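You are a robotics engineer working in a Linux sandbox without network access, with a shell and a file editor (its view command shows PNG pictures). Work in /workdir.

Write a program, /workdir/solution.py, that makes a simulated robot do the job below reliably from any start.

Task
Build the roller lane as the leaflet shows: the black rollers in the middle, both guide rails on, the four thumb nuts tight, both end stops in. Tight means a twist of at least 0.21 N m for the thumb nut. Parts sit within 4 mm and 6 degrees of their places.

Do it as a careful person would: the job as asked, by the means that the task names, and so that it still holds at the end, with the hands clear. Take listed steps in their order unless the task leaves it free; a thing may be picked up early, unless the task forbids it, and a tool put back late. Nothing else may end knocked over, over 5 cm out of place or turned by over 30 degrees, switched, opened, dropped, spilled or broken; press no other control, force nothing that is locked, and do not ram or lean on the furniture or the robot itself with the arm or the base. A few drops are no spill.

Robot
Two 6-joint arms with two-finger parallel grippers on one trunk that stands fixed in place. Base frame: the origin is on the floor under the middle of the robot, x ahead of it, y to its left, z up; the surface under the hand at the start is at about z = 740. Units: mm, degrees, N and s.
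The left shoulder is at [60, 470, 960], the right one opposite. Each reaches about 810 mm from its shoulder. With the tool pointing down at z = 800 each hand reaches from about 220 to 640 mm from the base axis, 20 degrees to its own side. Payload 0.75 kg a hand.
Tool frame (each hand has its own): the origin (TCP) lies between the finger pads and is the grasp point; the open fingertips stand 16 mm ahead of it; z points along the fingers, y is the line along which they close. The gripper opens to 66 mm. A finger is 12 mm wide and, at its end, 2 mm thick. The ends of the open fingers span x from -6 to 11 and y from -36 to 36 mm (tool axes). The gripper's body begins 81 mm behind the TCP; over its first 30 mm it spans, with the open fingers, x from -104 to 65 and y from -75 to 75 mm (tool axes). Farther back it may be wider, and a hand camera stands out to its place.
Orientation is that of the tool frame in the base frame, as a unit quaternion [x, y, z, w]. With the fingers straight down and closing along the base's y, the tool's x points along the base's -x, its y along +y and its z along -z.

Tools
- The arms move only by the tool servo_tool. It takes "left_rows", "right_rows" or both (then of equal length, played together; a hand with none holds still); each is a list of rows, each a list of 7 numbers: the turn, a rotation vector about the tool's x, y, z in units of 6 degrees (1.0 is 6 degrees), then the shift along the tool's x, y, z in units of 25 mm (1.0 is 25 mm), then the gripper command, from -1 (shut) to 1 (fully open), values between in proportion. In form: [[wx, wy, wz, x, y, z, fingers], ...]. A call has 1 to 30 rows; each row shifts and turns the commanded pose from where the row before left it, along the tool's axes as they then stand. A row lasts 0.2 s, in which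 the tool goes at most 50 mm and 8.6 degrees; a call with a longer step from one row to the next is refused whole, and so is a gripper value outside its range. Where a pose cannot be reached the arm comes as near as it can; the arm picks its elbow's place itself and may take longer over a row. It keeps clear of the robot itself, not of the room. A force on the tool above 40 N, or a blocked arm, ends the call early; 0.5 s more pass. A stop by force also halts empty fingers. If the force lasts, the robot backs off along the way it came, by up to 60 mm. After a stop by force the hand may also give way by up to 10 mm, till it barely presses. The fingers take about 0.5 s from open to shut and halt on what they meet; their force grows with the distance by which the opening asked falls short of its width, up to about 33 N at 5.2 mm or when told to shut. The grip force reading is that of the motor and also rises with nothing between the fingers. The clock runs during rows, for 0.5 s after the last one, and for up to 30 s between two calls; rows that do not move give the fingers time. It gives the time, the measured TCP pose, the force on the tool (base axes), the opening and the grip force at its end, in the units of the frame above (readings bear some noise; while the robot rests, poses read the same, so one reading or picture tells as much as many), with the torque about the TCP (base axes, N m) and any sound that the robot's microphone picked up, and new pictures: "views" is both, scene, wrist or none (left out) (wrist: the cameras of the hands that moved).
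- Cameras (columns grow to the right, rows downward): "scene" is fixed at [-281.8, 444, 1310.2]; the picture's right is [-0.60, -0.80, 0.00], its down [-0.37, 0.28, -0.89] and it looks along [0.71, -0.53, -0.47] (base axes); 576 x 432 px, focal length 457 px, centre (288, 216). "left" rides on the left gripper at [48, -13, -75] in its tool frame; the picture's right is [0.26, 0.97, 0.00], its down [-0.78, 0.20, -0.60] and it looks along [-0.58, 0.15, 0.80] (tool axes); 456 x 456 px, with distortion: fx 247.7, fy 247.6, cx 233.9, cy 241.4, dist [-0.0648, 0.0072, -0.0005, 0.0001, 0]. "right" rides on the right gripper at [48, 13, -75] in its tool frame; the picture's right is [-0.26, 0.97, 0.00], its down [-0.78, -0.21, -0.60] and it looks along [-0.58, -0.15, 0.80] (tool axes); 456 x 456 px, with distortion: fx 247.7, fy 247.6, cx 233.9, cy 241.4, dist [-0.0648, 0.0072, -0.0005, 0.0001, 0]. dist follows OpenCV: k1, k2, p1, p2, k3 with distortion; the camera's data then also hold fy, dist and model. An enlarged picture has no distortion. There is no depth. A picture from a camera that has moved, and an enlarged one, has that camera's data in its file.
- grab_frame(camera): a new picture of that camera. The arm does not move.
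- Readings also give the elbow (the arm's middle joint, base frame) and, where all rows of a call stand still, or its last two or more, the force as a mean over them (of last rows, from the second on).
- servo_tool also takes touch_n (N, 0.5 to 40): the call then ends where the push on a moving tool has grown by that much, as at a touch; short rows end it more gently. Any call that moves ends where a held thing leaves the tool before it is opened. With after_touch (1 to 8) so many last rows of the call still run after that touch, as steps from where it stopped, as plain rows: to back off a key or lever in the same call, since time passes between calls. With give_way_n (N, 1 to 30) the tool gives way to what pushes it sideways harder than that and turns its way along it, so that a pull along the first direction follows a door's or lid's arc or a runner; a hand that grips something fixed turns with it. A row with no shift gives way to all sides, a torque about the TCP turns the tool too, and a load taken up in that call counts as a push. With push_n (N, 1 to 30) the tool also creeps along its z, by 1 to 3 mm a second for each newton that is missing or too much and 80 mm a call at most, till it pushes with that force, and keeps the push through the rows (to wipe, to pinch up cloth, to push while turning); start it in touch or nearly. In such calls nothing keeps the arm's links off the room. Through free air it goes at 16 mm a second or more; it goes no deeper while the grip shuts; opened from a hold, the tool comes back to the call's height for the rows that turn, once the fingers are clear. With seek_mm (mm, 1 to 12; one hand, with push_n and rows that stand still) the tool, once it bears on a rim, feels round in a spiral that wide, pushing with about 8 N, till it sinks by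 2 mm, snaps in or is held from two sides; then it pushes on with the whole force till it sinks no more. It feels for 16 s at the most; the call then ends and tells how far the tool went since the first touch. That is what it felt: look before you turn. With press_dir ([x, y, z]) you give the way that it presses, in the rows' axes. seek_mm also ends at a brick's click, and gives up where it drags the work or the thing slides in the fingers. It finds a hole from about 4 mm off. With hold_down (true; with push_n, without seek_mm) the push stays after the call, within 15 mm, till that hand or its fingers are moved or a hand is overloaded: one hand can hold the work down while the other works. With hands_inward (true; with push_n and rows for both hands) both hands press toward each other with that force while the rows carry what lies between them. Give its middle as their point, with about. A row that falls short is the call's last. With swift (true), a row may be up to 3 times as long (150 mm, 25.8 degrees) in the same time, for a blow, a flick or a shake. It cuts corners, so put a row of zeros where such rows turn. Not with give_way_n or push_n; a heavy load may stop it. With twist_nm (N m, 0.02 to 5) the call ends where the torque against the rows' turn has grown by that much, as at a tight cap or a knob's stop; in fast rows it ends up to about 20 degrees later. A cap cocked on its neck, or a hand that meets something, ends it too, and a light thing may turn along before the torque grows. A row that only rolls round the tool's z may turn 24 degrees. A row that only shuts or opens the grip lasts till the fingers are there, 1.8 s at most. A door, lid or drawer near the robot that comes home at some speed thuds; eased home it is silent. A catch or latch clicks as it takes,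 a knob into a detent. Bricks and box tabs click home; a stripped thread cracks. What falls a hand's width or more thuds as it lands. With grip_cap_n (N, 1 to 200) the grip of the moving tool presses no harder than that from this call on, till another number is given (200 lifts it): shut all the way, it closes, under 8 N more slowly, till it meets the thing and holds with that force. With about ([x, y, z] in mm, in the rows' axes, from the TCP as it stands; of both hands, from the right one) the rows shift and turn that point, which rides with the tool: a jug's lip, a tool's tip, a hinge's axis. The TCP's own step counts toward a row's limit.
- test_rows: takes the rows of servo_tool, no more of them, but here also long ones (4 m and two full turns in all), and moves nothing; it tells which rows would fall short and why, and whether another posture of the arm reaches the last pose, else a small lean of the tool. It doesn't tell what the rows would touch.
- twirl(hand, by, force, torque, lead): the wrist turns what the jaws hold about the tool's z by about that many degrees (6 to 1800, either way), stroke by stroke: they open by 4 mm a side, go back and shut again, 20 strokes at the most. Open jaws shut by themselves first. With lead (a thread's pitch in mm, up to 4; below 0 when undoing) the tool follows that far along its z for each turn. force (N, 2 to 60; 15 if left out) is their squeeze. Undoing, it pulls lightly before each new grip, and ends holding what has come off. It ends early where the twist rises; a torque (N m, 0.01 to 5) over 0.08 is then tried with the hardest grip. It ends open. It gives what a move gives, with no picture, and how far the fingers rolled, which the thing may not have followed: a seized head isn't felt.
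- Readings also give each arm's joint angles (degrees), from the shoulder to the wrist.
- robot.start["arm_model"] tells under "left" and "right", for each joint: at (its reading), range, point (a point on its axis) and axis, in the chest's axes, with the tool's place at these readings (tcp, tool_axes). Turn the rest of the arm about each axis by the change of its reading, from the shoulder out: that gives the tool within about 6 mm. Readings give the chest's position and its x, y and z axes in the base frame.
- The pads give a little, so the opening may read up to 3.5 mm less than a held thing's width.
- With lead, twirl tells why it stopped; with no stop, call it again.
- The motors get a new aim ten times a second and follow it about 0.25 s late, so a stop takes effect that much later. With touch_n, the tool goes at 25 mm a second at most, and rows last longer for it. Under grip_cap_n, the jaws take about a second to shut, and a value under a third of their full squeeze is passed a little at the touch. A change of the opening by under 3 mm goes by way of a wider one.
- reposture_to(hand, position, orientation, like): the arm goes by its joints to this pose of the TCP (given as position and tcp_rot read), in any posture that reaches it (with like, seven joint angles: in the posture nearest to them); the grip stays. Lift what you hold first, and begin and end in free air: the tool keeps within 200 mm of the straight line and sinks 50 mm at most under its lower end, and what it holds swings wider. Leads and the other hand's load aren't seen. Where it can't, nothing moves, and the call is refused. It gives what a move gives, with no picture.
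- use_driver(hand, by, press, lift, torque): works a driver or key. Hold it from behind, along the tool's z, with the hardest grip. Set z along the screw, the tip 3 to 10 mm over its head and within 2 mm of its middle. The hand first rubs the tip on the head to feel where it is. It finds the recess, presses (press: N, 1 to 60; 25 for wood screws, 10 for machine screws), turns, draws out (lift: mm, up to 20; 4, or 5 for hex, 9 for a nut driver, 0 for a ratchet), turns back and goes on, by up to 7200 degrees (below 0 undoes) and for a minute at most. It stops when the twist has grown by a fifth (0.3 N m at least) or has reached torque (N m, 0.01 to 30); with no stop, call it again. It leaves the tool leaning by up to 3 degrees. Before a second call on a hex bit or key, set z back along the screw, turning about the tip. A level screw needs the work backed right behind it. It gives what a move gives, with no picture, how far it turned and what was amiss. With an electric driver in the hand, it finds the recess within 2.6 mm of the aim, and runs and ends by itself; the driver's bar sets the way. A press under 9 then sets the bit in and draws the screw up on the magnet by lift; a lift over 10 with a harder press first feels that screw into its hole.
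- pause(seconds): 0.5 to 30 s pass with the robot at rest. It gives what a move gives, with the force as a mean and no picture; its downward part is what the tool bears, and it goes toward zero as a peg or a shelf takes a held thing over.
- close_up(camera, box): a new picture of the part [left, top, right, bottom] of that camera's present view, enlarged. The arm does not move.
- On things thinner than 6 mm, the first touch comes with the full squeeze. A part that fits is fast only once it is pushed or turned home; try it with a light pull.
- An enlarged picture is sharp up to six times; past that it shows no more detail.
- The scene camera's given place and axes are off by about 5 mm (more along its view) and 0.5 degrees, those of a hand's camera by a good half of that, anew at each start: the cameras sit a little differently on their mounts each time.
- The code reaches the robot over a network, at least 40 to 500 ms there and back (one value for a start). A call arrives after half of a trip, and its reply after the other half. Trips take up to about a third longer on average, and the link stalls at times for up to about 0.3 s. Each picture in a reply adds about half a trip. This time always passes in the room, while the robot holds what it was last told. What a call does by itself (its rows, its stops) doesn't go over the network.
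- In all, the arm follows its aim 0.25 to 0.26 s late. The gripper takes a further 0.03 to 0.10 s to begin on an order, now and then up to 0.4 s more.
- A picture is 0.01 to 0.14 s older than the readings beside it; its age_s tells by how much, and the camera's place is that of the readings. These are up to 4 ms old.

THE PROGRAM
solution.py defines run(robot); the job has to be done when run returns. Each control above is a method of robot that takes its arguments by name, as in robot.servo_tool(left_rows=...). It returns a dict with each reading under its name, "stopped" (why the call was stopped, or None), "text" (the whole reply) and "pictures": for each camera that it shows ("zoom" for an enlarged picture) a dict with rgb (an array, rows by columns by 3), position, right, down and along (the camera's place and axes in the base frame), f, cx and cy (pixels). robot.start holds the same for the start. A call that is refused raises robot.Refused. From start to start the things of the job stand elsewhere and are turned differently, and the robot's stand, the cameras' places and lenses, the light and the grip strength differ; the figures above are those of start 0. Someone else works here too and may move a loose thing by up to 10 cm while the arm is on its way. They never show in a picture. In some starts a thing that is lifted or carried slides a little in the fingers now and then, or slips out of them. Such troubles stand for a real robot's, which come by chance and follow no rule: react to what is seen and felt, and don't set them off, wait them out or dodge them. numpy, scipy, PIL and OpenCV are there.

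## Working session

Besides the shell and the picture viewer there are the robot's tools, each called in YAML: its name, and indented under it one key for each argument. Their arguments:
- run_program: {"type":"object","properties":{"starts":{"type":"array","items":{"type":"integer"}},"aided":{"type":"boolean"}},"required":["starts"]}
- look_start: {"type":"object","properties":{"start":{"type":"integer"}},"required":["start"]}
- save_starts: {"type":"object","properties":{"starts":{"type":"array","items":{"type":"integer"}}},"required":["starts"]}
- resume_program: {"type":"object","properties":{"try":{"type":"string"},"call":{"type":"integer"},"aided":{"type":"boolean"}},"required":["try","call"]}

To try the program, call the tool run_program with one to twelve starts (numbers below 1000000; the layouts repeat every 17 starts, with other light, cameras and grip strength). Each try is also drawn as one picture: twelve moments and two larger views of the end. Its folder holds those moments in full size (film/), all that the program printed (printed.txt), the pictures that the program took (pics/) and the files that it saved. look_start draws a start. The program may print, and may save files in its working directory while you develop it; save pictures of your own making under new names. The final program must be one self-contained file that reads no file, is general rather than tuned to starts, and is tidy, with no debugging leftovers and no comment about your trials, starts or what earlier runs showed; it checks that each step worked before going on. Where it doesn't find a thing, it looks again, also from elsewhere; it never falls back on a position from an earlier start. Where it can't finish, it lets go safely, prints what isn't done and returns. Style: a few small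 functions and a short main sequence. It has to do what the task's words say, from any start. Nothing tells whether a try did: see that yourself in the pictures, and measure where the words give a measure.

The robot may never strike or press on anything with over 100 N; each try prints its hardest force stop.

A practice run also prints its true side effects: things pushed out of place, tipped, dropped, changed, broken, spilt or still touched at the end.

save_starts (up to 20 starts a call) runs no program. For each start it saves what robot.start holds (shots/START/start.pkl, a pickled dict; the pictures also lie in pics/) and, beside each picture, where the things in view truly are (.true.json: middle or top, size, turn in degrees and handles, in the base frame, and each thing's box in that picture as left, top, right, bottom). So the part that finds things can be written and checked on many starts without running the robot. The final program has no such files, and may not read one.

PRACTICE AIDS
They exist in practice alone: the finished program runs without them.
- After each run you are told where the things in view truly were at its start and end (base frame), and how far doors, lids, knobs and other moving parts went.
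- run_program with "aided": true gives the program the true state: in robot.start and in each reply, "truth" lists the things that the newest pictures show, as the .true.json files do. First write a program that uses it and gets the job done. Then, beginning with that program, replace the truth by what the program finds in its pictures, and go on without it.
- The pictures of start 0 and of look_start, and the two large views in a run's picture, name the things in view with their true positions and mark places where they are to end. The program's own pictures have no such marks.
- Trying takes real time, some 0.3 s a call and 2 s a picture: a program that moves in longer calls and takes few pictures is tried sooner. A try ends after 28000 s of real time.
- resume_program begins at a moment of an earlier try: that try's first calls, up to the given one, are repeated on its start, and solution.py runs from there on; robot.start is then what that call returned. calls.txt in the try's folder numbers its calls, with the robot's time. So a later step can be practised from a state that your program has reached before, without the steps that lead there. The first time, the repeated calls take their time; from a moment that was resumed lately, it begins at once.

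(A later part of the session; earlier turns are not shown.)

```bash
cd /workdir && wc -l src/*.py && cat src/a_geom.py src/b_kin.py src/b_model.py
```

```text
  205 src/a_geom.py
   63 src/b_kin.py
  124 src/b_model.py
  333 src/c_vision.py
  220 src/d_arm.py
   90 src/e_cell.py
   96 src/f_move.py
  202 src/g_find.py
  167 src/h_hand.py
  178 src/i_carry.py
  101 src/j_nut.py
  112 src/k_main.py
 1891 total
from contextlib import suppress
from math import acos, atan2, cos, hypot, sin

import cv2
import numpy as np
from scipy.spatial.transform import Rotation

(X, Y, Z), SAME = np.eye(3), np.eye(4)


class Trouble(Exception):
    """A step did not work."""


# ---------------------------------------------------------------- poses

def unit(v):
    v = np.asarray(v, float)
    return v / np.maximum(np.linalg.norm(v, axis=-1, keepdims=True), 1e-12)


def turn(axis, degrees):
    return cv2.Rodrigues(axis * (degrees * np.pi / 180))[0]


def cross(a, b):
    return a[..., [1, 2, 0]] * b[..., [2, 0, 1]] - a[..., [2, 0, 1]] * b[..., [1, 2, 0]]


def pose(position=(0, 0, 0), rotation=None):
    t = SAME.copy()
    t[:3, 3] = position
    if rotation is not None:
        t[:3, :3] = rotation
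    return t


def inv(t):
    return pose(-t[:3, :3].T @ t[:3, 3], t[:3, :3].T)


def apply(t, points):
    return np.asarray(points, float) @ t[:3, :3].T + t[:3, 3]


def from_twist(v):
    """Pose from three shifts (mm) and a rotation vector (degrees)."""
    return pose(v[:3], cv2.Rodrigues(np.radians(np.asarray(v[3:], float)))[0])


def to_twist(t):
    return np.concatenate([t[:3, 3], np.degrees(cv2.Rodrigues(t[:3, :3].copy())[0][:, 0])])


def shifted(t, by):
    return pose(t[:3, 3] + by, t[:3, :3])


def gap(a, b):
    """Distance (mm) and angle (degrees) between two poses."""
    v = to_twist(inv(a) @ b)
    return np.linalg.norm(v[:3]), np.linalg.norm(v[3:])


def blend(a, b, share):
    return a @ from_twist(to_twist(inv(a) @ b) * share)


def spread(*sigmas):
    """Covariance from two (mm, degrees) or six standard deviations."""
    return np.diag(np.repeat(np.array(sigmas, float), 6 // len(sigmas)) ** 2)


# ---------------------------------------------------------------- shapes

class Solid:
    """A convex solid between two polygons, with optional holes through it."""

    def __init__(self, lower, upper, paint, holes=(), sharp=True):
        n = len(lower)
        self.corners = v = np.vstack([lower, upper]).astype(float)
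        self.paint, self.holes, self.sharp = paint, holes, sharp
        i = np.arange(n)
        j = (i + 1) % n
        caps = [cross(v[k + i], v[k + j]).sum(0) for k in (0, n)]
        normals = unit(np.vstack([caps, cross(v[n + j] - v[i], v[n + i] - v[j])]))
        on_face = v[np.r_[0, n, i]]
        self.normals = normals * np.sign(((on_face - v.mean(0)) * normals).sum(1))[:, None]
        self.offsets = (self.normals * on_face).sum(1)
        self.edges = np.c_[np.r_[i, n + i, j], np.r_[j, n + j, n + j]]
        self.faces = np.c_[np.r_[0 * i, 0 * i + 1, 2 + i], np.r_[2 + i, 2 + i, 2 + j]]
        self.middle = v.mean(0)
        self.radius = np.linalg.norm(v - self.middle, axis=1).max()

    def span(self, eye, rays):
        """Where each ray enters and leaves the solid."""
        room = self.offsets - self.normals @ eye + 1e-9
        rates = self.normals / room[:, None]
        enter = (rates[room < 0] @ rays.T).min(0, initial=np.inf)
        leave = (rates[room > 0] @ rays.T).max(0, initial=1e-12)
        return 1 / enter.clip(1e-12), 1 / leave

    def hit(self, eye, rays):
        """Distance along each ray to the solid, infinite for a miss."""
        enter, leave = self.span(eye, rays)
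        for hole in self.holes:
            start, end = hole.span(eye, rays)
            enter = np.where((start <= enter + 1e-6) & (enter <= end), end + 1e-6, enter)
        return np.where((enter < leave) & (enter > 0), enter, np.inf)

    def outline(self, eye):
        """End points of the edges that can bound the solid as seen from the eye."""
        front = self.normals @ eye > self.offsets
        edges = [self.corners[self.edges[front[self.faces[:, 0]] != front[self.faces[:, 1]]]]]
        edges += [h.corners[h.edges[h.faces[:, 0] < 2]] for h in self.holes]
        return np.concatenate(edges)


def prism(profile, axis, low, high, paint, **more):
    ends = [np.insert(np.array(profile, float), axis, at, axis=1) for at in (low, high)]
    return Solid(*ends, paint, **more)


def rectangle(a, b):
    return [(a[0], b[0]), (a[1], b[0]), (a[1], b[1]), (a[0], b[1])]


def box(x, y, z, paint, **more):
    return prism(rectangle(x, y), 2, *z, paint, **more)


def circle(middle, radius, n):
    a = np.arange(n) * 2 * np.pi / n
    return np.add(middle, radius * (1 + (np.pi / n) ** 2 / 3) * np.c_[np.cos(a), np.sin(a)])


def cylinder(middle, radius, axis, low, high, paint, n=24, **more):
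    return prism(circle(middle, radius, n), axis, low, high, paint, **more)


def taper(a, b, axis, paint, **more):
    """A solid between two cross sections, each given as (profile, place on the axis)."""
    return Solid(*[np.insert(np.array(p, float), axis, at, axis=1) for p, at in (a, b)], paint, **more)


class Body:
    """Something rigid: its solids, its pose on its parent and how well that is known."""

    def __init__(self, solids=(), local=None, parent=None, cov=None, kind=None):
        self.solids, self.parent, self.kind = list(solids), parent, kind
        self.local = np.eye(4) if local is None else local
        self.cov = cov

    @property
    def pose(self):
        return self.local if self.parent is None else self.parent.pose @ self.local

    @property
    def position(self):
        return self.pose[:3, 3]

    def rides_on(self, other):
        return self is other or (self.parent is not None and self.parent.rides_on(other))

    def put(self, where, parent, cov):
        self.local = where if parent is None else inv(parent.pose) @ where
        self.parent, self.cov = parent, cov


def lattice(most):
    v = np.mgrid[-most:most + 1, -most:most + 1, -most:most + 1].reshape(3, -1).T
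    return unit(v[(np.gcd.reduce(v, axis=1) == 1) & (v @ [100, 10, 1] > 0)])


class Hull:
    """Many convex solids, each given by its corners, to tell how far they are from others at the least."""

    FINE, COARSE = lattice(2), lattice(1)

    def __init__(self, corners):
        self.corners = corners
        self.low, self.high = self.extent(self.FINE, range(len(corners)))

    def extent(self, directions, chosen):
        corners = [self.corners[k] for k in chosen]
        along, starts = directions @ np.vstack(corners).T, np.cumsum([0] + [len(c) for c in corners[:-1]])
        return np.minimum.reduceat(along, starts, 1), np.maximum.reduceat(along, starts, 1)

    def distances(self, other, rotation, enough=40.0):
        """For each of its solids, which are turned by about this rotation, the distance to the other hull."""
        apart = lambda low, high, their_low, their_high: np.maximum(
            low[..., None] - their_high[:, None], their_low[:, None] - high[..., None]).max(0)
        distances = apart(self.low, self.high, other.low, other.high)
        mine, theirs = (np.flatnonzero(distances.min(k) < enough) for k in (1, 0))
        if len(mine):
            across = cross((self.COARSE @ rotation.T)[:, None], np.eye(3)).reshape(-1, 3)
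            directions = np.vstack([self.FINE @ rotation.T, unit(across[np.abs(across).max(1) > .1])])
            near = np.ix_(mine, theirs)
            distances[near] = np.maximum(distances[near], apart(*self.extent(directions, mine), *other.extent(directions, theirs)))
        return distances.min(1)


def corners_of(*placed):
    """The corners of solids that are given as (solids, pose)."""
    return [apply(t, s.corners) for solids, t in placed for s in solids]


# ---------------------------------------------------------------- arm geometry

UPPER_ARM, FOREARM, HAND = np.array([60.0, 0, 300.0]), 300.0, 199.8
# Masses (kg) at the elbow, the wrist and the fingers, and the torques (N m) that the shoulder can lift and hold.
LIMB_MASSES, LIFTS, HOLDS = (1.55, 1.85, .4), 18.7, 20.8
JOINT_LOW = np.array([-175.0, -104, 2, -175, -105, -175])
JOINT_HIGH = np.array([175.0, 70, 178, 175, 126, 175])


def links(shoulder, q):
    """Tool pose, joint axes and points on them, for six joint angles."""
    base = turn(Z, q[0])
    elbow = shoulder + base @ turn(Y, q[1]) @ UPPER_ARM
    fore = base @ turn(Y, q[1] + q[2])
    wrist = elbow + FOREARM * fore[:, 2]
    rolled = fore @ turn(Z, q[3])
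    tool = rolled @ turn(Y, q[4]) @ turn(Z, q[5])
    axes = np.array([Z, base[:, 1], base[:, 1], fore[:, 2], rolled[:, 1], tool[:, 2]])
    return pose(wrist + HAND * tool[:, 2], tool), axes, np.array([shoulder, shoulder, elbow, wrist, wrist, wrist])


def joints(shoulder, tool):
    """Joint angles for a tool pose; the arm is stretched toward a pose that is out of reach."""
    x, y, z = tool[:3, 3] - HAND * tool[:3, 2] - shoulder
    upper, bent, far = hypot(*UPPER_ARM), atan2(UPPER_ARM[0], UPPER_ARM[2]), hypot(x, y, z)
    elbow = acos(max(-1, min((far ** 2 - upper ** 2 - FOREARM ** 2) / (2 * upper * FOREARM), 1)))
    lift = atan2(hypot(x, y), z) - atan2(FOREARM * sin(elbow), upper + FOREARM * cos(elbow))
    q = np.degrees([atan2(y, x), lift - bent, elbow + bent])
    r = (turn(Z, q[0]) @ turn(Y, q[1] + q[2])).T @ tool[:3, :3]
    wrist = np.degrees([atan2(r[1, 2], r[0, 2]), atan2(hypot(r[0, 2], r[1, 2]), r[2, 2]), atan2(r[2, 1], -r[2, 0])])
    return np.concatenate([q, wrist])


def jacobian(shoulder, q):
    """Twist of the tool, in its own axes, for one degree of each joint."""
    tool, axes, points = links(shoulder, q)
    back = tool[:3, :3].T
    return np.vstack([back @ np.radians(cross(axes, tool[:3, 3] - points)).T, back @ axes.T])


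def burden(shoulder, q, mass):
    """The torques (N m) that the arm's own weight and a load (kg) in the fingers put on the shoulder."""
    tool, axes, points = links(shoulder, q)
    levers = (np.array([points[2], points[3], tool[:3, 3]]) - shoulder) @ [axes[1, 1], -axes[1, 0], 0]
    return 9.81e-3 * levers @ LIMB_MASSES, 9.81e-3 * levers[2] * mass


def lead(shoulder, q, way, mass):
    """Degrees by which the command of each joint must lead it, against its sag and its friction on the way it turns."""
    own, load = burden(shoulder, q, mass)
    sag = [0, -.3 - .085 * own - .28 * load, -.3 - .15 * load, 0, -.05, 0]
    return sag + way * np.array([.15, .45 + .045 * own + .07 * load, .33, .14, .22, .14])


def sweep(shoulder, a, b):
    """Joint angles along a straight line in the joints, with a soft start and end."""
    probe = [links(shoulder, a + (b - a) * s)[0] for s in np.linspace(0, 1, 9)]
    far, turned = np.max([gap(p, q) for p, q in zip(probe, probe[1:])], axis=0) * 8
    n = int(max(far / 28, turned / 6)) + 3
    shares = np.cumsum(np.minimum(np.minimum(np.arange(n) + 1, n - np.arange(n)), 3))
    return [a + (b - a) * s for s in shares / shares[-1]]


# ---------------------------------------------------------------- the parts (mm)
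# Lane axes: origin on the table under the middle of the frame, x across the lane, y along it.

TABLE_Z, TABLE_EDGE = 740.0, -255.0
BAR_X, BAR_TOP, STUD_Y, STUD_TOP = 90.0, 60.0, 150.0, 80.0
NOTCHES, AXLE_Z = (-112.5, -37.5, 37.5, 112.5), 54.5
SLOT_Y, STOP_Z = 190.0, 12.5
RACK_X, RACK_Y, RACK_Z = (-167.0, -89.0, -11.0, 67.0), 335.0, 31.0
HOLDER_X, HOLDER_Y, HOLDER_Z = (7.0, 63.0), -340.0, 5.0
TRAY, TRAY_HALF, TRAY_Z = (-130.0, -310.0), 60.0, 5.0
ROLLER_RADIUS, RAIL_FOOT, FIN_TOP, FIN_END, STOP_TOP = 24.9, 4.0, 35.6, 107.2, 82.5
NUT_RADIUS, NUT_TOP, PITCH = 13.5, 18.8, 1.25
FINGERTIP = 16.5


def frame_solids():
    cuts = [(-SLOT_Y, 2.9)] + [(y, 4.8) for y in NOTCHES] + [(SLOT_Y, 2.9)]
    teeth = np.reshape([-204.8] + [y + s * half for y, half in cuts for s in (-1, 1)] + [204.8], (-1, 2))
    solids = []
    for side in (-1, 1):
        x, top = (side * BAR_X - 12.85, side * BAR_X + 12.85), BAR_TOP - .1
        solids += [box(x, (-204.8, 204.8), (.4, 38), "black"), box(x, (-187.1, 187.1), (38, 50.5), "black"),
                   box((-77, 77), (side * 149.5 - 19.5, side * 149.5 + 19.5), (0, 6), "steel")]
        for k, (a, b) in enumerate(teeth):
            foot, ca, cb = 38 if k in (0, 6) else 50.5, .3 if k == 0 else 2, .3 if k == 6 else 2
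            profile = [(a, foot), (b, foot), (b, top - cb), (b - cb, top), (a + ca, top), (a, top - ca)]
            solids.append(prism(profile, 0, *x, "black"))
        solids += [cylinder((side * BAR_X, y), 3.7, 2, top, STUD_TOP, "steel", 12) for y in (-STUD_Y, STUD_Y)]
    return solids


def stand_solids():
    """The nut tray, the holder of the end stops and the roller rack."""
    both = np.array([-1, 1])
    solids = [box(TRAY[0] + TRAY_HALF * both, TRAY[1] + TRAY_HALF * both, (.3, TRAY_Z), "grey"),
              box(np.mean(HOLDER_X) + 49.5 * both, HOLDER_Y + 84.8 * both, (.3, 4.4), "grey")]
    solids += [box(x + s * 5.5 + 2.5 * both, HOLDER_Y + 60 * both, (4, 20), "cap", sharp=False)
               for x in HOLDER_X for s in both]
    solids += [cylinder(np.add(TRAY, (x, y)), 2.5, 2, TRAY_Z, 15, "grey", 6, sharp=False) for x in 36 * both for y in 36 * both]
    return solids + [box((RACK_X[0] - 32, RACK_X[-1] + 32), RACK_Y + s * 50 + 8 * both, (0, 10), "cap", sharp=False)
                     for s in both]


def bound_solids():
    """The table, and the room behind the frame where the leaflet stands."""
    return [box((-600, 600), (-900, 900), (-50, 0), "table"),
            prism([(125, 0), (500, 0), (500, 270), (255, 270)], 1, -330, 330, "table")]


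def beyond_solids():
    """What is seen past the near edge of the table, where no colour can be told beforehand."""
    return [box((-3000, TABLE_EDGE), (-3000, 3000), (-2, -1), "hand", sharp=False)]


def trunk_solids():
    """The beam of the robot's stand, from the middle of its chest."""
    return [box((-200, 183), (-700, 700), (-400, -102), "hand")]


def roller_solids(paint):
    solids = [cylinder((0, 0), ROLLER_RADIUS, 0, -70.3, 70.3, paint, 32), cylinder((0, 0), 4, 0, -91, 91, "mirror", 12)]
    for s in (-1, 1):
        solids += [taper((circle((0, 0), ROLLER_RADIUS, 32), s * 70.3), (circle((0, 0), 23, 32), s * 72.6), 0, paint),
                   cylinder((0, 0), 23, 0, s * 72.6, s * 73, "cap", 32),
                   cylinder((0, 0), 9, 0, s * 73, s * 74, "steel", 12, sharp=False)]
    return solids


def rail_solids():
    holes = [cylinder((y, 0), 4.7, 2, 0, RAIL_FOOT, "blue", 16) for y in (-STUD_Y, STUD_Y)]
    return [box((-165, 165), (-12, 12), (0, RAIL_FOOT), "blue", holes=holes),
            box((-FIN_END, FIN_END), (-2.5, 2.5), (RAIL_FOOT, FIN_TOP), "blue")]


def stop_solids():
    plate = [(-88.5, 25.5), (88.5, 25.5), (88.5, STOP_TOP - 4), (84.5, STOP_TOP), (-84.5, STOP_TOP), (-88.5, STOP_TOP - 4)]
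    return [prism(plate, 1, -2, 2, "yellow"), box((-75, 75), (-2, 2), (0, 25.5), "yellow")]


def nut_solids():
    sizes = (12.5, 4.7), (NUT_RADIUS, 6), (NUT_RADIUS, NUT_TOP - 1.8), (12.3, NUT_TOP)
    rings = [(circle((0, 0), radius, 24), z) for radius, z in sizes]
    return [taper(a, b, 2, "red") for a, b in zip(rings, rings[1:])] + [
        cylinder((0, 0), 8.2, 2, 0, 4.7, "brass", 16), cylinder((0, 0), 4.2, 2, NUT_TOP, NUT_TOP + .05, "bore", 16)]


def finger_solids(side):
    section = lambda x, y, z: (rectangle(x, side * np.array(y)), z)
    tip, middle = section((-1.95, 8.15), (0, 1.6), FINGERTIP), section((-16.15, 16.85), (3.8, 19.4), -25.6)
    return [taper(tip, middle, 2, "hand"), taper(middle, section((-30, 23), (4.5, 26), -46), 2, "hand", sharp=False),
            box((-35, 29), (side * 4, side * 27), (-62, -44), "hand", sharp=False),
            box((-28, 21), (side * 4, side * 27), (-81, -62), "hand", sharp=False)]


def palm_solids():
    """The slide, the motor and the two camera mounts of a gripper."""
    return [box((-37, 26), (-75, 75), (-104, -81), "hand", sharp=False),
            box((-45, 26), (-30, 30), (-215, -104), "hand", sharp=False),
            prism([(-45, -135), (-82, -140), (-118, -120), (-110, -95), (-45, -115)], 1, -28, 28, "hand", sharp=False),
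            box((26, 66), (-24, 24), (-100, -77), "hand", sharp=False)]


def limb_ends(shoulder, q):
    """The cross sections at both ends of the upper arm and of the forearm."""
    _, axes, points = links(shoulder, q)
    ends = np.array([points[1:3], points[2:4]])
    across = unit(cross(ends[:, 1] - ends[:, 0], axes[1]))
    return [e[:, None] + np.array(rectangle((-28, 28), (-33, 33))) @ [a, axes[1]] for e, a in zip(ends, across)]


FINGERS, PALM = [finger_solids(s) for s in (-1, 1)], palm_solids()
SHAPES = {"steel": roller_solids("mirror"), "black": roller_solids("black"), "rail": rail_solids(),
          "stop": stop_solids(), "nut": nut_solids()}
COUNTS = {"rail": 2, "nut": 4, "stop": 2, "black": 2, "steel": 2}
MASSES = {"rail": .15, "nut": .02, "stop": .08, "black": .38, "steel": .38}
ALONG = turn(Z, 90)
RACK = [pose([x, RACK_Y, RACK_Z], ALONG) for x in RACK_X]
HOLDER = [pose([x, HOLDER_Y, HOLDER_Z], ALONG) for x in HOLDER_X]
# The ways in which each part can lie on a flat surface, the usual one first.
RESTS = {"rail": [pose(), pose(12.6 * Z, turn(X, 106.7))], "stop": [pose(2 * Z, turn(X, 90))],
         "nut": [pose(), pose(NUT_RADIUS * Z, turn(X, 90)), pose(NUT_TOP * Z, turn(X, 180))],
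         "black": [pose(ROLLER_RADIUS * Z)], "steel": [pose(ROLLER_RADIUS * Z)]}
```

```bash
cd /workdir && cat src/c_vision.py src/d_arm.py
```

```text
# ---------------------------------------------------------------- seeing

PIXEL_MIDDLE, EDGE_NOISE, SHAPE_NOISE = .5, 1.0, .35
# Colours relative to the table top.
PAINTS = {"table": (1, 1, 1), "black": (.2, .2, .2), "hand": (.2, .2, .2), "cap": (.42, .42, .44),
          "grey": (.62, .62, .65), "steel": (.75, .75, .75), "mirror": (.7, .7, .7), "blue": (.25, .42, .85),
          "red": (.85, .2, .2), "yellow": (1.05, .82, .15), "brass": (.65, .48, .08), "bore": (.2, .03, .03)}
PAINT_NAMES = list(PAINTS)
PAINT_RGB = np.array(list(PAINTS.values()), float)


def paint_ids(*names):
    return [PAINT_NAMES.index(n) for n in names]


def likeness(rgb):
    """How much white-balanced pixels look like each paint, from 0 to 1."""
    r, g, b = np.moveaxis(rgb, -1, 0)
    most, mean = np.maximum(rgb.max(-1), .12), rgb.mean(-1)
    ramp = lambda value, none, full: np.clip((value - none) / (full - none), 0, 1)
    like = {"blue": ramp((b - r) / most, .15, .35), "red": ramp((r - g - np.abs(g - b)) / most, .1, .25),
            "yellow": ramp(np.minimum(g - b, 2 * (g - .55 * r)) / most, .15, .35)}
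    plain, dark = 1 - sum(like.values()).clip(0, 1), ramp(most, .7, .5)
    like.update(table=plain * ramp(mean, .3, .5), grey=plain * ramp(mean, 1.05, .9), cap=plain * ramp(mean, .85, .65),
                steel=np.ones_like(plain), mirror=np.ones_like(plain), brass=like["yellow"], black=dark, hand=dark,
                bore=np.maximum(dark, like["red"]))
    return np.stack([like[name] for name in PAINT_NAMES])


class Picture:
    """One picture and the camera body that took it."""

    def __init__(self, data, camera):
        self.camera, self.f = camera, data["f"]
        self.scale = np.array([data["f"], data.get("fy", data["f"])])
        self.centre = np.array([data["cx"], data["cy"]]) - PIXEL_MIDDLE
        self.dist = np.array(data.get("dist", np.zeros(5)), float)
        self.size = np.array(data["rgb"].shape[1::-1])
        self.raw = data["rgb"].astype(np.float32)
        self.rgb = None

    def project(self, points):
        """Pixels and depths of points."""
        p = apply(inv(self.camera.pose), points)
        xy = np.clip(p[..., :2] / np.maximum(p[..., 2:], 1e-3), -1.6, 1.6)
        k1, k2, p1, p2, k3 = self.dist
        r2 = (xy ** 2).sum(-1, keepdims=True)
        xy = xy * (1 + r2 * (k1 + r2 * (k2 + r2 * k3)) + 2 * xy @ [[p2], [p1]]) + r2 * [p2, p1]
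        return xy * self.scale + self.centre, p[..., 2]

    def rays(self, pixels):
        xy = (np.asarray(pixels, float).reshape(-1, 1, 2) - self.centre) / self.scale
        xy = cv2.undistortPoints(xy, np.eye(3), self.dist).reshape(-1, 2)
        return unit(np.c_[xy, np.ones(len(xy))]) @ self.camera.pose[:3, :3].T

    def inside(self, pixels, margin=0):
        return ((pixels > margin) & (pixels < self.size - 1 - margin)).all(-1)

    def sample(self, pixels, image=None):
        pixels = np.asarray(pixels, np.float32)
        image = self.rgb if image is None else image
        return cv2.remap(image, pixels[..., 0], pixels[..., 1], cv2.INTER_LINEAR, borderMode=cv2.BORDER_REPLICATE)

    def balance(self, bodies):
        """Scales the colours so that the table top is white."""
        grid = np.mgrid[4:self.size[0]:12, 4:self.size[1]:12].reshape(2, -1).T
        seen = self.raw[grid[:, 1], grid[:, 0]]
        paint = cast(bodies, self.camera.position, self.rays(grid))[1]
        plain = (np.ptp(seen, axis=1) < .3 * seen.max(1)) & (seen.max(1) > 70)
        table = plain & (paint == 0)
        chosen = seen[table if table.sum() > 30 else plain if plain.sum() > 30 else ...]
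        self.rgb = self.raw / np.maximum(np.median(chosen, axis=0), 40)

    def expect(self, bodies):
        """Notes what the known things hide, and which colours they do not account for."""
        bodies = [b for b in bodies if b is not self.camera.parent]
        if self.rgb is None:
            self.balance(bodies)
        grid = np.mgrid[1:self.size[1] + 2:3, 1:self.size[0] + 2:3]
        distance, paint, _ = cast(bodies, self.camera.position, self.rays(grid[::-1].reshape(2, -1).T))
        full = lambda a: a.reshape(grid.shape[1:]).repeat(3, 0).repeat(3, 1)[:self.size[1], :self.size[0]]
        self.distance, paint = full(distance), full(paint)
        self.vote = 2 * likeness(self.rgb) - 1
        for number in np.unique(paint[paint > 0]):
            self.vote[number][cv2.dilate(np.uint8(paint == number), np.ones((5, 5))) > 0] *= 0

    def support(self, points, paints):
        """For points that should have these paints: 1 if they are seen so, -1 if not, 0 if hidden."""
        pixels, depth = self.project(points)
        column, row = np.moveaxis(pixels.round().clip(0, self.size - 1).astype(int), -1, 0)
        free = self.distance[row, column] > np.linalg.norm(points - self.camera.position, axis=-1) - 6
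        return self.vote[paints, row, column] * (free & self.inside(pixels) & (depth > 15))


def cast(bodies, eye, rays):
    """Distance, paint and body number of what each ray meets first."""
    distance = np.full(len(rays), np.inf)
    paint, owner = np.zeros(len(rays), int), np.full(len(rays), -1)
    for number, body in enumerate(bodies):
        t = body.pose
        local_eye, local_rays = apply(inv(t), eye), rays @ t[:3, :3]
        for solid in body.solids:
            to = solid.middle - local_eye
            reach = to @ to - solid.radius ** 2
            near = np.flatnonzero(local_rays @ to > (np.sqrt(reach) if reach > 0 else -np.inf))
            if len(near):
                d = solid.hit(local_eye, local_rays[near])
                nearer = d < distance[near]
                near = near[nearer]
                distance[near], paint[near], owner[near] = d[nearer], PAINT_NAMES.index(solid.paint), number
    return distance, paint, owner


def vague(inner, outer):
    """Which pairs of paints give an edge whose sign of contrast is not known."""
    shiny, dark = paint_ids("steel", "mirror"), paint_ids("black", "hand", "cap", "blue", "red", "yellow")
    return (np.isin(inner, shiny) & ~np.isin(outer, dark)) | (np.isin(outer, shiny) & ~np.isin(inner, dark))


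def usable(inner, outer):
    """Which pairs of paints give an edge that is worth looking for."""
    clear = (np.linalg.norm(PAINT_RGB[inner] - PAINT_RGB[outer], axis=1) > .3) & ~vague(inner, outer)
    return (clear | np.isin(inner, paint_ids("mirror"))) & (outer != PAINT_NAMES.index("hand"))


class Edges:
    """Points along the visible outlines of some bodies in a picture."""

    def __init__(self, picture, bodies, wanted, step=4.0, clear=2.5):
        self.picture, self.bodies = picture, bodies
        eye = picture.camera.position
        ends, owner, paint = [np.zeros((0, 2, 3))], [], []
        for number, body in enumerate(bodies):
            if any(body is w for w in wanted):
                t = body.pose
                local_eye = apply(inv(t), eye)
                for solid in body.solids:
                    if solid.sharp:
                        ends.append(apply(t, solid.outline(local_eye)))
                        owner += [number] * len(ends[-1])
                        paint += [PAINT_NAMES.index(solid.paint)] * len(ends[-1])
        ends = np.concatenate(ends)
        along = ends[:, 1] - ends[:, 0]
        pixels, depth = picture.project(ends)
        aside = ((pixels < 0).all(1) | (pixels > picture.size).all(1)).any(1) & (depth > 15).all(1)
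        counts = np.ceil(np.linalg.norm(along, axis=1) * picture.f / 200 + 1e-6).astype(int).clip(1, 600) * ~aside
        edge = np.repeat(np.arange(len(ends)), counts)
        share = (np.arange(len(edge)) - np.repeat(np.cumsum(counts) - counts, counts) + .5) / counts[edge]
        points = ends[edge, 0] + along[edge] * share[:, None]
        pixels, depth = picture.project(points)
        side = cross(unit(points - eye), along[edge] / counts[edge, None])
        length = np.linalg.norm(side, axis=1) * picture.f / np.maximum(depth, 1)
        length *= (depth > 15) & picture.inside(pixels, 3)
        keep = np.diff(np.floor(np.cumsum(length) / step), prepend=0) > 0
        points, side, depth, edge = points[keep], unit(side[keep]), depth[keep], edge[keep]
        owner, paint = np.array(owner, int)[edge], np.array(paint, int)[edge]
        offsets = np.array([-clear, -.3, .3, clear])[:, None, None] * side * (depth / picture.f)[:, None]
        distance, met, who = (a.reshape(4, -1) for a in cast(bodies, eye, unit(points + offsets - eye).reshape(-1, 3)))
        own = (met == paint) & (who == owner)
        flip = own[2] & ~own[1]
        side[flip] *= -1
        met[:, flip], own[:, flip], distance[:, flip] = met[::-1, flip], own[::-1, flip], distance[::-1, flip]
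        far = np.linalg.norm(points - eye, axis=1)
        keep = own[0] & own[1] & (met[2] == met[3]) & (distance[2] > far - 3) & usable(paint, met[2])
        self.owner, self.inner, self.outer = owner[keep], paint[keep], met[2, keep]
        self.local, self.local_side = points[keep], side[keep]
        self.telling = ~np.isin([self.inner, self.outer], paint_ids("brass")).any(0)
        for number in np.unique(self.owner):
            mine, back = self.owner == number, inv(bodies[number].pose)
            self.local[mine] = apply(back, self.local[mine])
            self.local_side[mine] = self.local_side[mine] @ back[:3, :3].T
        self.locate()
        self.first = self.pixels

    def fresh(self):
        """Whether the points have moved so little that they still lie on the visible outlines."""
        return np.abs(self.pixels - self.first).max(initial=0) < 2

    def locate(self):
        """Where the points now lie, in space and in the picture."""
        self.points, self.side = self.local.copy(), self.local_side.copy()
        for number in np.unique(self.owner):
            mine, t = self.owner == number, self.bodies[number].pose
            self.points[mine], self.side[mine] = apply(t, self.local[mine]), self.local_side[mine] @ t[:3, :3].T
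        self.pixels = self.picture.project(self.points)[0]
        along = cross(self.side, unit(self.points - self.picture.camera.position))
        tangent = unit(self.picture.project(self.points + .1 * along)[0] - self.pixels)
        outward = (self.picture.project(self.points + .1 * self.side)[0] - self.pixels) / .1
        self.normal = tangent[:, ::-1] * [1, -1]
        rate = (outward * self.normal).sum(1)
        self.normal *= np.sign(rate)[:, None]
        self.rate = np.abs(rate)
        self.noise = np.maximum(EDGE_NOISE, SHAPE_NOISE * self.rate)

    def strength(self, offsets):
        """How much the picture looks like each edge at these distances across it."""
        picture, gaps = self.picture, np.arange(offsets[0] - 2.5, offsets[-1] + 2.6, .5)
        line = self.pixels[:, None] + gaps[None, :, None] * self.normal[:, None]
        sideways = (self.normal[:, ::-1] * [1, -1])[:, None]
        rgb = sum(picture.sample(line + k * sideways) for k in (-1, 0, 1)) / 3
        either = vague(self.inner, self.outer)[:, None]
        level = (rgb * unit(np.where(either, 1, PAINT_RGB[self.outer] - PAINT_RGB[self.inner]))[:, None]).sum(2)
        slope = (level[:, 7:-3] + level[:, 6:-4] - level[:, 4:-6] - level[:, 3:-7]) / 2
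        slope = np.where(either, 1.5 * np.abs(slope), slope)
        like, rows = likeness(rgb), np.arange(len(rgb))
        fitting = like[self.inner, rows, :-10] * (.3 + .7 * like[self.outer, rows, 10:])
        return slope, fitting * picture.inside(line[:, 5:-5], 1)

    def match(self, reach):
        """Finds each edge in the picture, up to reach pixels away."""
        self.found, self.quality = self.pixels, np.zeros(len(self.pixels))
        if not len(self.pixels):
            return
        reach = np.broadcast_to(reach, len(self.pixels))
        widest = np.ceil(reach.max()) + 1
        offsets = np.arange(-widest, widest + .1, .5)
        slope, fitting = self.strength(offsets)
        peak = np.zeros_like(slope, bool)
        peak[:, 1:-1] = (slope[:, 1:-1] >= slope[:, :-2]) & (slope[:, 1:-1] > slope[:, 2:])
        score = np.sqrt(slope.clip(0, .5)) * fitting * peak * (1 - .5 * (offsets / reach[:, None]) ** 2).clip(0)
        rows, best = np.arange(len(slope)), score.argmax(1).clip(1, len(offsets) - 2)
        a, b, c = (slope[rows, best + k] for k in (-1, 0, 1))
        exact = offsets[best] + .25 * ((a - c) / np.minimum(a - 2 * b + c, -1e-6)).clip(-1, 1)
        self.found = self.pixels + exact[:, None] * self.normal
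        self.quality = np.clip((b - .04) / .12, 0, 1) * fitting[rows, best] * (score[rows, best] > 0)

    def of(self, body):
        """Which of the points belong to a body; for None, all."""
        return np.array([body is None or b is body for b in self.bodies])[self.owner]

    def error(self):
        return ((self.found - self.pixels) * self.normal).sum(1)

    def jacobian(self, free):
        """Pixels that each point moves outward for a small twist of each free body."""
        columns = []
        for body in free:
            t = body.pose
            sign = np.array([b.rides_on(body) for b in self.bodies], float) - self.picture.camera.rides_on(body)
            side = self.side @ t[:3, :3] * (self.rate * sign[self.owner])[:, None]
            columns += [side, np.radians(cross(apply(inv(t), self.points), side))]
        return np.hstack(columns)


def agreement(edges, body=None):
    """The share of a body's edge points that the pictures show where they belong, and how many there are in all."""
    good = np.concatenate([((e.quality > .3) & (np.abs(e.error()) < 1.2 * e.noise))[e.of(body) & e.telling] for e in edges])
    return good.sum() / max(len(good), 1), len(good)


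def fit(pictures, bodies, wanted, free, rounds=6, widest=14.0, priors=None):
    """Moves the free bodies till the outlines of the wanted ones match the pictures."""
    priors = priors or [b.local.copy() for b in free]
    firmness = np.zeros((6 * len(free),) * 2)
    for k, body in enumerate(free):
        firmness[6 * k:6 * k + 6, 6 * k:6 * k + 6] = np.linalg.inv(body.cov)
    prior_cov = cov = np.linalg.inv(firmness)
    sights = [[b for b in bodies if b is not p.camera.parent] for p in pictures]
    for picture, sight in zip(pictures, sights):
        if picture.rgb is None:
            picture.balance(sight)
    edges = [None] * len(pictures)
    for k in range(rounds):
        limit = widest * (2.5 / widest) ** (k / max(rounds - 2, 1))
        edges = [e if e and e.fresh() else Edges(p, sight, wanted) for e, p, sight in zip(edges, pictures, sights)]
        for e in edges:
            j = e.jacobian(free)
            doubt = np.sqrt(((j @ prior_cov) * j).sum(1))
            e.reach = np.maximum(np.minimum(2 + 2.5 * doubt, limit), 2.5 * e.noise)
            e.match(e.reach)
        for inner in range(4):
            normal = firmness.copy()
            pull = firmness @ np.concatenate([to_twist(inv(b.local) @ p) for b, p in zip(free, priors)])
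            for e in edges:
                j, error = e.jacobian(free), e.error()
                scale = np.maximum(e.reach * .5 * .6 ** inner, .6 * e.noise)
                weight = e.quality / (1 + (error / scale) ** 2) ** 2 / np.maximum(scale, e.noise) ** 2
                normal += j.T @ (j * weight[:, None])
                pull += j.T @ (error * weight)
            cov = np.linalg.inv(normal)
            for body, twist in zip(free, (cov @ pull).reshape(-1, 6)):
                body.local = body.local @ from_twist(twist)
            for e in edges:
                e.locate()
    return edges, [cov[6 * k:6 * k + 6, 6 * k:6 * k + 6] for k in range(len(free))]


def probes(solids, each=3.0):
    """Points just inside the telling solids of a shape, and their paints."""
    dice, points, paints = np.random.default_rng(0), [], []
    for solid in solids:
        if solid.sharp and solid.paint not in ("steel", "mirror", "brass", "bore"):
            n = int(each * solid.radius ** .5) + 1
            a, b = solid.corners[dice.integers(len(solid.corners), size=(2, n))] - solid.middle
            inset = (1 - 4 / np.ptp(solid.corners, axis=0)).clip(.3)
            points += list(solid.middle + inset * (a + (b - a) * dice.uniform(-.1, 1.1, (n, 1)).clip(0, 1)))
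            paints += paint_ids(solid.paint) * n
    return np.array(points), np.array(paints)


def in_poses(points, poses):
    return points @ np.swapaxes(poses[:, :3, :3], 1, 2) + poses[:, None, :3, 3]


def by_colour(pictures, points, paints):
    """A judge of a thing's poses by the colours at some points on it; each picture adds from -1 to 1."""
    return lambda poses: sum(p.support(in_poses(points, poses), paints).mean(1) for p in pictures)


def by_outline(edges, body, half=1.2):
    """A judge of a body's poses, near its present one, by how sharply the pictures change across its outline."""
    def judge(poses):
        total = np.zeros(len(poses))
        for e in (e for e in edges if e.of(body).any()):
            mine, grey = e.of(body), e.picture.rgb.mean(2)
            pixels = e.picture.project(in_poses(e.local[mine], poses))[0]
            across = e.normal[mine] * np.maximum(half * e.rate[mine, None], 1.5)
            steps = np.abs(np.diff([e.picture.sample(pixels + k * across, grey) for k in (-3, -1, 1, 3)], axis=0))
            total += (steps[1] - np.minimum(steps[0], steps[2])).clip(0, .12).sum(1)
        return total
    return judge


def hunt(judge, poses, jump):
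    """The pose, among these or some jumps (mm, degrees) from the best of them, that a judge likes best."""
    dice, poses = np.random.default_rng(0), np.array(poses)
    for scale in (1, 1, .7, .5, .3, .2, .1):
        best = poses[np.argsort(-judge(poses), kind="stable")[:8]]
        jumps = dice.normal(size=(400, 6)) * jump * scale
        poses = np.concatenate([best, best[np.arange(400) % len(best)] @ [from_twist(v) for v in jumps]])
    return poses[judge(poses).argmax()]


# ---------------------------------------------------------------- the arms

OPEN, PAD = 66.0, np.array([2.5, 0, 10])


def as_rows(poses, width):
    twists = [to_twist(inv(a) @ b) for a, b in zip(poses, poses[1:])]
    return [np.r_[v[3:] / 6, v[:3] / 25, np.clip(width / 33 - 1, -1, 1)].tolist() for v in twists]


def camera_pose(data):
    u, _, v = np.linalg.svd(np.c_[data["right"], data["down"], data["along"]])
    return pose(data["position"], u @ v)


class Slack:
    """Learns from pictures how far a tool truly lies from where its motors read it."""

    # Joint zeros, sag, gear errors, the place of the frame, that of the fingers, and what drifts as the arm moves.
    SIGMA = np.r_[[1.0, 1.5, 2, 3, 3, 3], [.3] * 4, [.15] * 12, [15, 15, 4, .3, .3, 1.2], [.4, .3, .5, .15, .15, .15],
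                  [.05, .05, .06, .12, .12, .12], [.25] * 3]
    DRIFT = slice(34, 43)

    def __init__(self, shoulder):
        self.shoulder, self.at = shoulder, None
        self.mean, self.cov = np.zeros(len(self.SIGMA)), np.diag(self.SIGMA ** 2)

    def features(self, read):
        q = joints(self.shoulder, read)
        per_joint, p, back = jacobian(self.shoulder, q), read[:3, 3], read[:3, :3].T
        _, axes, points = links(self.shoulder, q)
        sag = (axes * cross(p - 110 * read[:3, 2] - points, -Z)).sum(1)[1:5] / [300, 200, 100, 100]
        base = np.block([[back, back @ np.radians(cross(np.eye(3), p - [500, 0, TABLE_Z])).T], [0 * back, back]])
        q = np.radians(q)
        return np.hstack([per_joint, per_joint[:, 1:5] * sag, per_joint * np.sin(q), per_joint * np.cos(q),
                          base, np.eye(6), per_joint, np.eye(6)[:, :3]])

    def moved(self, read):
        """Lets the local part of what was learnt fade with the way gone."""
        if self.at is not None:
            far, turned = gap(self.at, read)
            keep = np.ones(len(self.mean))
            keep[self.DRIFT] = np.exp(-far / 200 - turned / 50)
            self.mean = self.mean * keep
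            self.cov = self.cov * np.outer(keep, keep) + np.diag((1 - keep ** 2) * self.SIGMA ** 2)
        self.at = read

    def true(self, read):
        return read @ from_twist(self.features(read) @ self.mean)

    def read(self, true, rounds=3):
        read = true
        for _ in range(rounds):
            read = true @ inv(from_twist(self.features(read) @ self.mean))
        return read

    def doubt(self, read):
        f = self.features(read)
        return f @ self.cov @ f.T + spread(.15, .05)

    def learn(self, read, seen, seen_cov):
        f, doubt = self.features(read), self.doubt(read)
        gain = self.cov @ f.T @ np.linalg.inv(doubt)
        self.mean = self.mean + gain @ (to_twist(inv(read) @ seen) - f @ self.mean)
        self.cov = self.cov - gain @ (doubt - seen_cov) @ gain.T


class Arm:
    """One arm with its gripper and camera. Poses are true ones unless they are called read or command."""

    def __init__(self, cell, name):
        self.cell, self.name, self.side = cell, name, 1 if name == "left" else -1
        start = cell.robot.start
        self.shoulder = np.add(start["chest position"], start["arm_model"][name]["point"][1])
        self.slack = Slack(self.shoulder)
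        self.tool, self.limbs = Body(PALM), Body()
        self.fingers = [Body(solids, parent=self.tool) for solids in FINGERS]
        self.bodies = self.fingers + [self.tool, self.limbs]
        self.note(start)
        self.command, self.width, self.held = self.read, OPEN, None
        self.relax()
        self.camera = Body(local=inv(self.read) @ camera_pose(start["pictures"][name]), parent=self.tool,
                           cov=spread(2.5, 2, 3, .35, .35, .35))

    def note(self, reply):
        """Takes in the readings of a reply."""
        get = lambda key: reply[f"{self.name}_{key}"]
        self.read = pose(get("position"), Rotation.from_quat(get("tcp_rot")).as_matrix())
        self.posture, self.q = list(get("joint angles")), joints(self.shoulder, self.read)
        self.opening, self.force, self.torque = get("opening"), np.array(get("wrist_force")), np.array(get("ft_torque"))
        self.slack.moved(self.read)
        self.tool.local, self.tool.cov = self.slack.true(self.read), self.slack.doubt(self.read)
        for side, finger in zip((-1, 1), self.fingers):
            finger.local = pose([0, side * self.opening / 2, 0])
        self.limbs.solids = [Solid(*ends, "hand", sharp=False) for ends in limb_ends(self.shoulder, self.q)]

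    @property
    def pose(self):
        return self.tool.local

    @property
    def other(self):
        return self.cell.right if self.side > 0 else self.cell.left

    @property
    def mass(self):
        return MASSES[self.held.kind] if self.held else 0.0

    def relax(self):
        """Aims at where the arm is, so that it pushes on nothing."""
        self.target, self.aim, self.way, self.trim = self.q, self.q, np.zeros(6), np.zeros(6)

    def anchor(self):
        """Sets the robot's commanded pose anew, at where the arm is."""
        self.relax()
        self.command, command = self.read, links(self.shoulder, self.q + lead(self.shoulder, self.q, 0, self.mass))[0]
        with suppress(Trouble):
            self.cell.call("reposture_to", hand=self.name, position=command[:3, 3].tolist(), like=self.posture,
                           orientation=Rotation.from_matrix(command[:3, :3]).as_quat().tolist())
            self.command = command

    def angles(self, goal):
        return joints(self.shoulder, self.slack.read(goal))

    def rows(self, q, width):
        """The rows toward these joint angles, each joint led by as much as its friction holds it back."""
        ahead = q + self.trim
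        turning = np.abs(ahead - self.aim) > [.03, .2, .06, .06, .06, .06]
        self.way = np.where(turning, np.sign(ahead - self.aim), self.way)
        led = (ahead + lead(self.shoulder, q, self.way, self.mass)).clip(JOINT_LOW, JOINT_HIGH)
        start, command = self.command, links(self.shoulder, led)[0]
        far, turned = gap(start, command)
        n = int(max(far / 45, turned / 8.3)) + 1
        self.aim, self.target, self.command, self.width = np.where(turning, ahead, self.aim), q, command, width
        return as_rows([blend(start, command, k / n) for k in range(n + 1)], width)

    def can_follow(self, path):
        """Whether the robot finds a path within its reach and clear of itself."""
        poses = [self.command] + [links(self.shoulder, q)[0] for q in path[::-(len(path) // 30 + 1)][::-1]]
        return "fall short" not in self.cell.call("test_rows", **{f"{self.name}_rows": as_rows(poses, self.width)})["text"]

    def play(self, path, widths=None, **options):
        """Runs through joint angles. Tells whether it was stopped."""
        widths = np.broadcast_to(self.width if widths is None else widths, len(path))
        rows = [row for q, width in zip(path, widths) for row in self.rows(q, float(width))]
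        for k in range(0, len(rows), 30):
            reply = self.cell.call("servo_tool", **{f"{self.name}_rows": rows[k:k + 30]}, **options)
            if reply["stopped"] or "out of reach" in reply["text"]:
                for arm in self.cell.arms:
                    arm.anchor()
                return True
        return False

    def set_fingers(self, width, **options):
        return self.play([self.target] * 2, width, **options)

    @property
    def goal(self):
        """The pose that the arm was last sent to."""
        return self.slack.true(links(self.shoulder, self.target)[0])

    def line(self, goal, step=8.0):
        """Joint angles along a straight line to a pose."""
        start, end = links(self.shoulder, self.target)[0], self.slack.read(goal)
        far, turned = gap(start, end)
        n = int(max(far / step, 3 * turned / step)) + 1
        return [joints(self.shoulder, blend(start, end, (k + 1) / n)) for k in range(n)]

    def room(self, read, mass, bearable):
        """How far a pose and a load leave the arm from each of its limits; from 1 on it is at ease."""
        q, far = joints(self.shoulder, read), np.linalg.norm(read[:3, 3] - HAND * read[:3, 2] - self.shoulder)
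        return np.array([(602 - far) / 25, (far - 200) / 60, (69.6 - q[1]) / 5, (110 - abs(q[3])) / 60, (q[4] - 12) / 20,
                         (121 - q[4]) / 15, (168 - abs(q[5])) / 30, (125 - abs(q[0])) / 20,
                         (bearable - sum(burden(self.shoulder, q, mass))) / 2.2])

    def strain(self, goal, mass=0.0, bearable=HOLDS):
        """How near to its limits a pose and a load take the arm: 0 is easy, infinite is out of reach."""
        if np.linalg.norm(goal[:3, 3] - HAND * goal[:3, 2] - self.shoulder) > 635:
            return np.inf
        room = self.room(self.slack.read(goal, 1), mass, bearable)
        return np.inf if room.min() < 0 else ((1 - room).clip(0) ** 2).sum()

    def clearance(self, goal, obstacles, width=None, load=None):
        """How far the arm, with the tool at a pose and a load in the fingers, is from touching anything."""
        half = (self.width if width is None else width) / 2
        corners = [ends.reshape(-1, 3) for ends in limb_ends(self.shoulder, joints(self.shoulder, goal))]
        corners += corners_of((PALM, goal), *((solids, goal @ pose([0, s * half, 0])) for s, solids in zip((-1, 1), FINGERS)))
        corners += corners_of((load.solids, goal @ load.local)) if load else []
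        distances = Hull(corners).distances(obstacles, goal[:3, :3])
        return min(distances[:len(PALM) + 2].min() - 4, distances.min())

    def miss(self, goal, points):
        """How far some points that ride on the tool are from where the goal puts them."""
        return apply(goal, points) - apply(self.pose, points)

    def steps(self, points, shifts, tilt=(0, 0, 0), shoulder_cost=5.0):
        """Joint steps that shift points on the tool, with as little tilt and work for the sticky shoulder as may be."""
        j = jacobian(self.shoulder, self.q)
        rates = [self.pose[:3, :3] @ (j[:3] + np.radians(cross(j[3:].T, p)).T) for p in points]
        weight = np.tile([1, 1, .6], len(points)) / np.sqrt(len(points))
        a = np.vstack([np.vstack(rates) * weight[:, None], j[3:], np.diag([.7, shoulder_cost, .7, .5, .5, .3])])
        return np.linalg.lstsq(a, np.r_[np.ravel(shifts) * weight, tilt, np.zeros(6)], rcond=None)[0]

    def correct(self, goal, points, gain=.7, play=0.0, **more):
        """Trims the command by a share of what these points miss their places by, beyond some play."""
        miss = self.miss(goal, points)
        miss *= (1 - play / np.linalg.norm(miss, axis=1, keepdims=True).clip(1e-6)).clip(0)
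        self.trim = self.trim + gain * self.steps(points, miss, to_twist(inv(self.pose) @ goal)[3:], **more)

    def settle(self, goal, within=1.0, points=(PAD,), tries=8):
        """Corrects the command till these points on the tool rest where the goal puts them."""
        for _ in range(tries):
            if np.linalg.norm(self.miss(goal, points) * [1, 1, .6], axis=1).max() < within:
                return True
            self.correct(goal, points, shoulder_cost=2.5)
            if self.play([self.angles(goal)]):
                break
        return False
```

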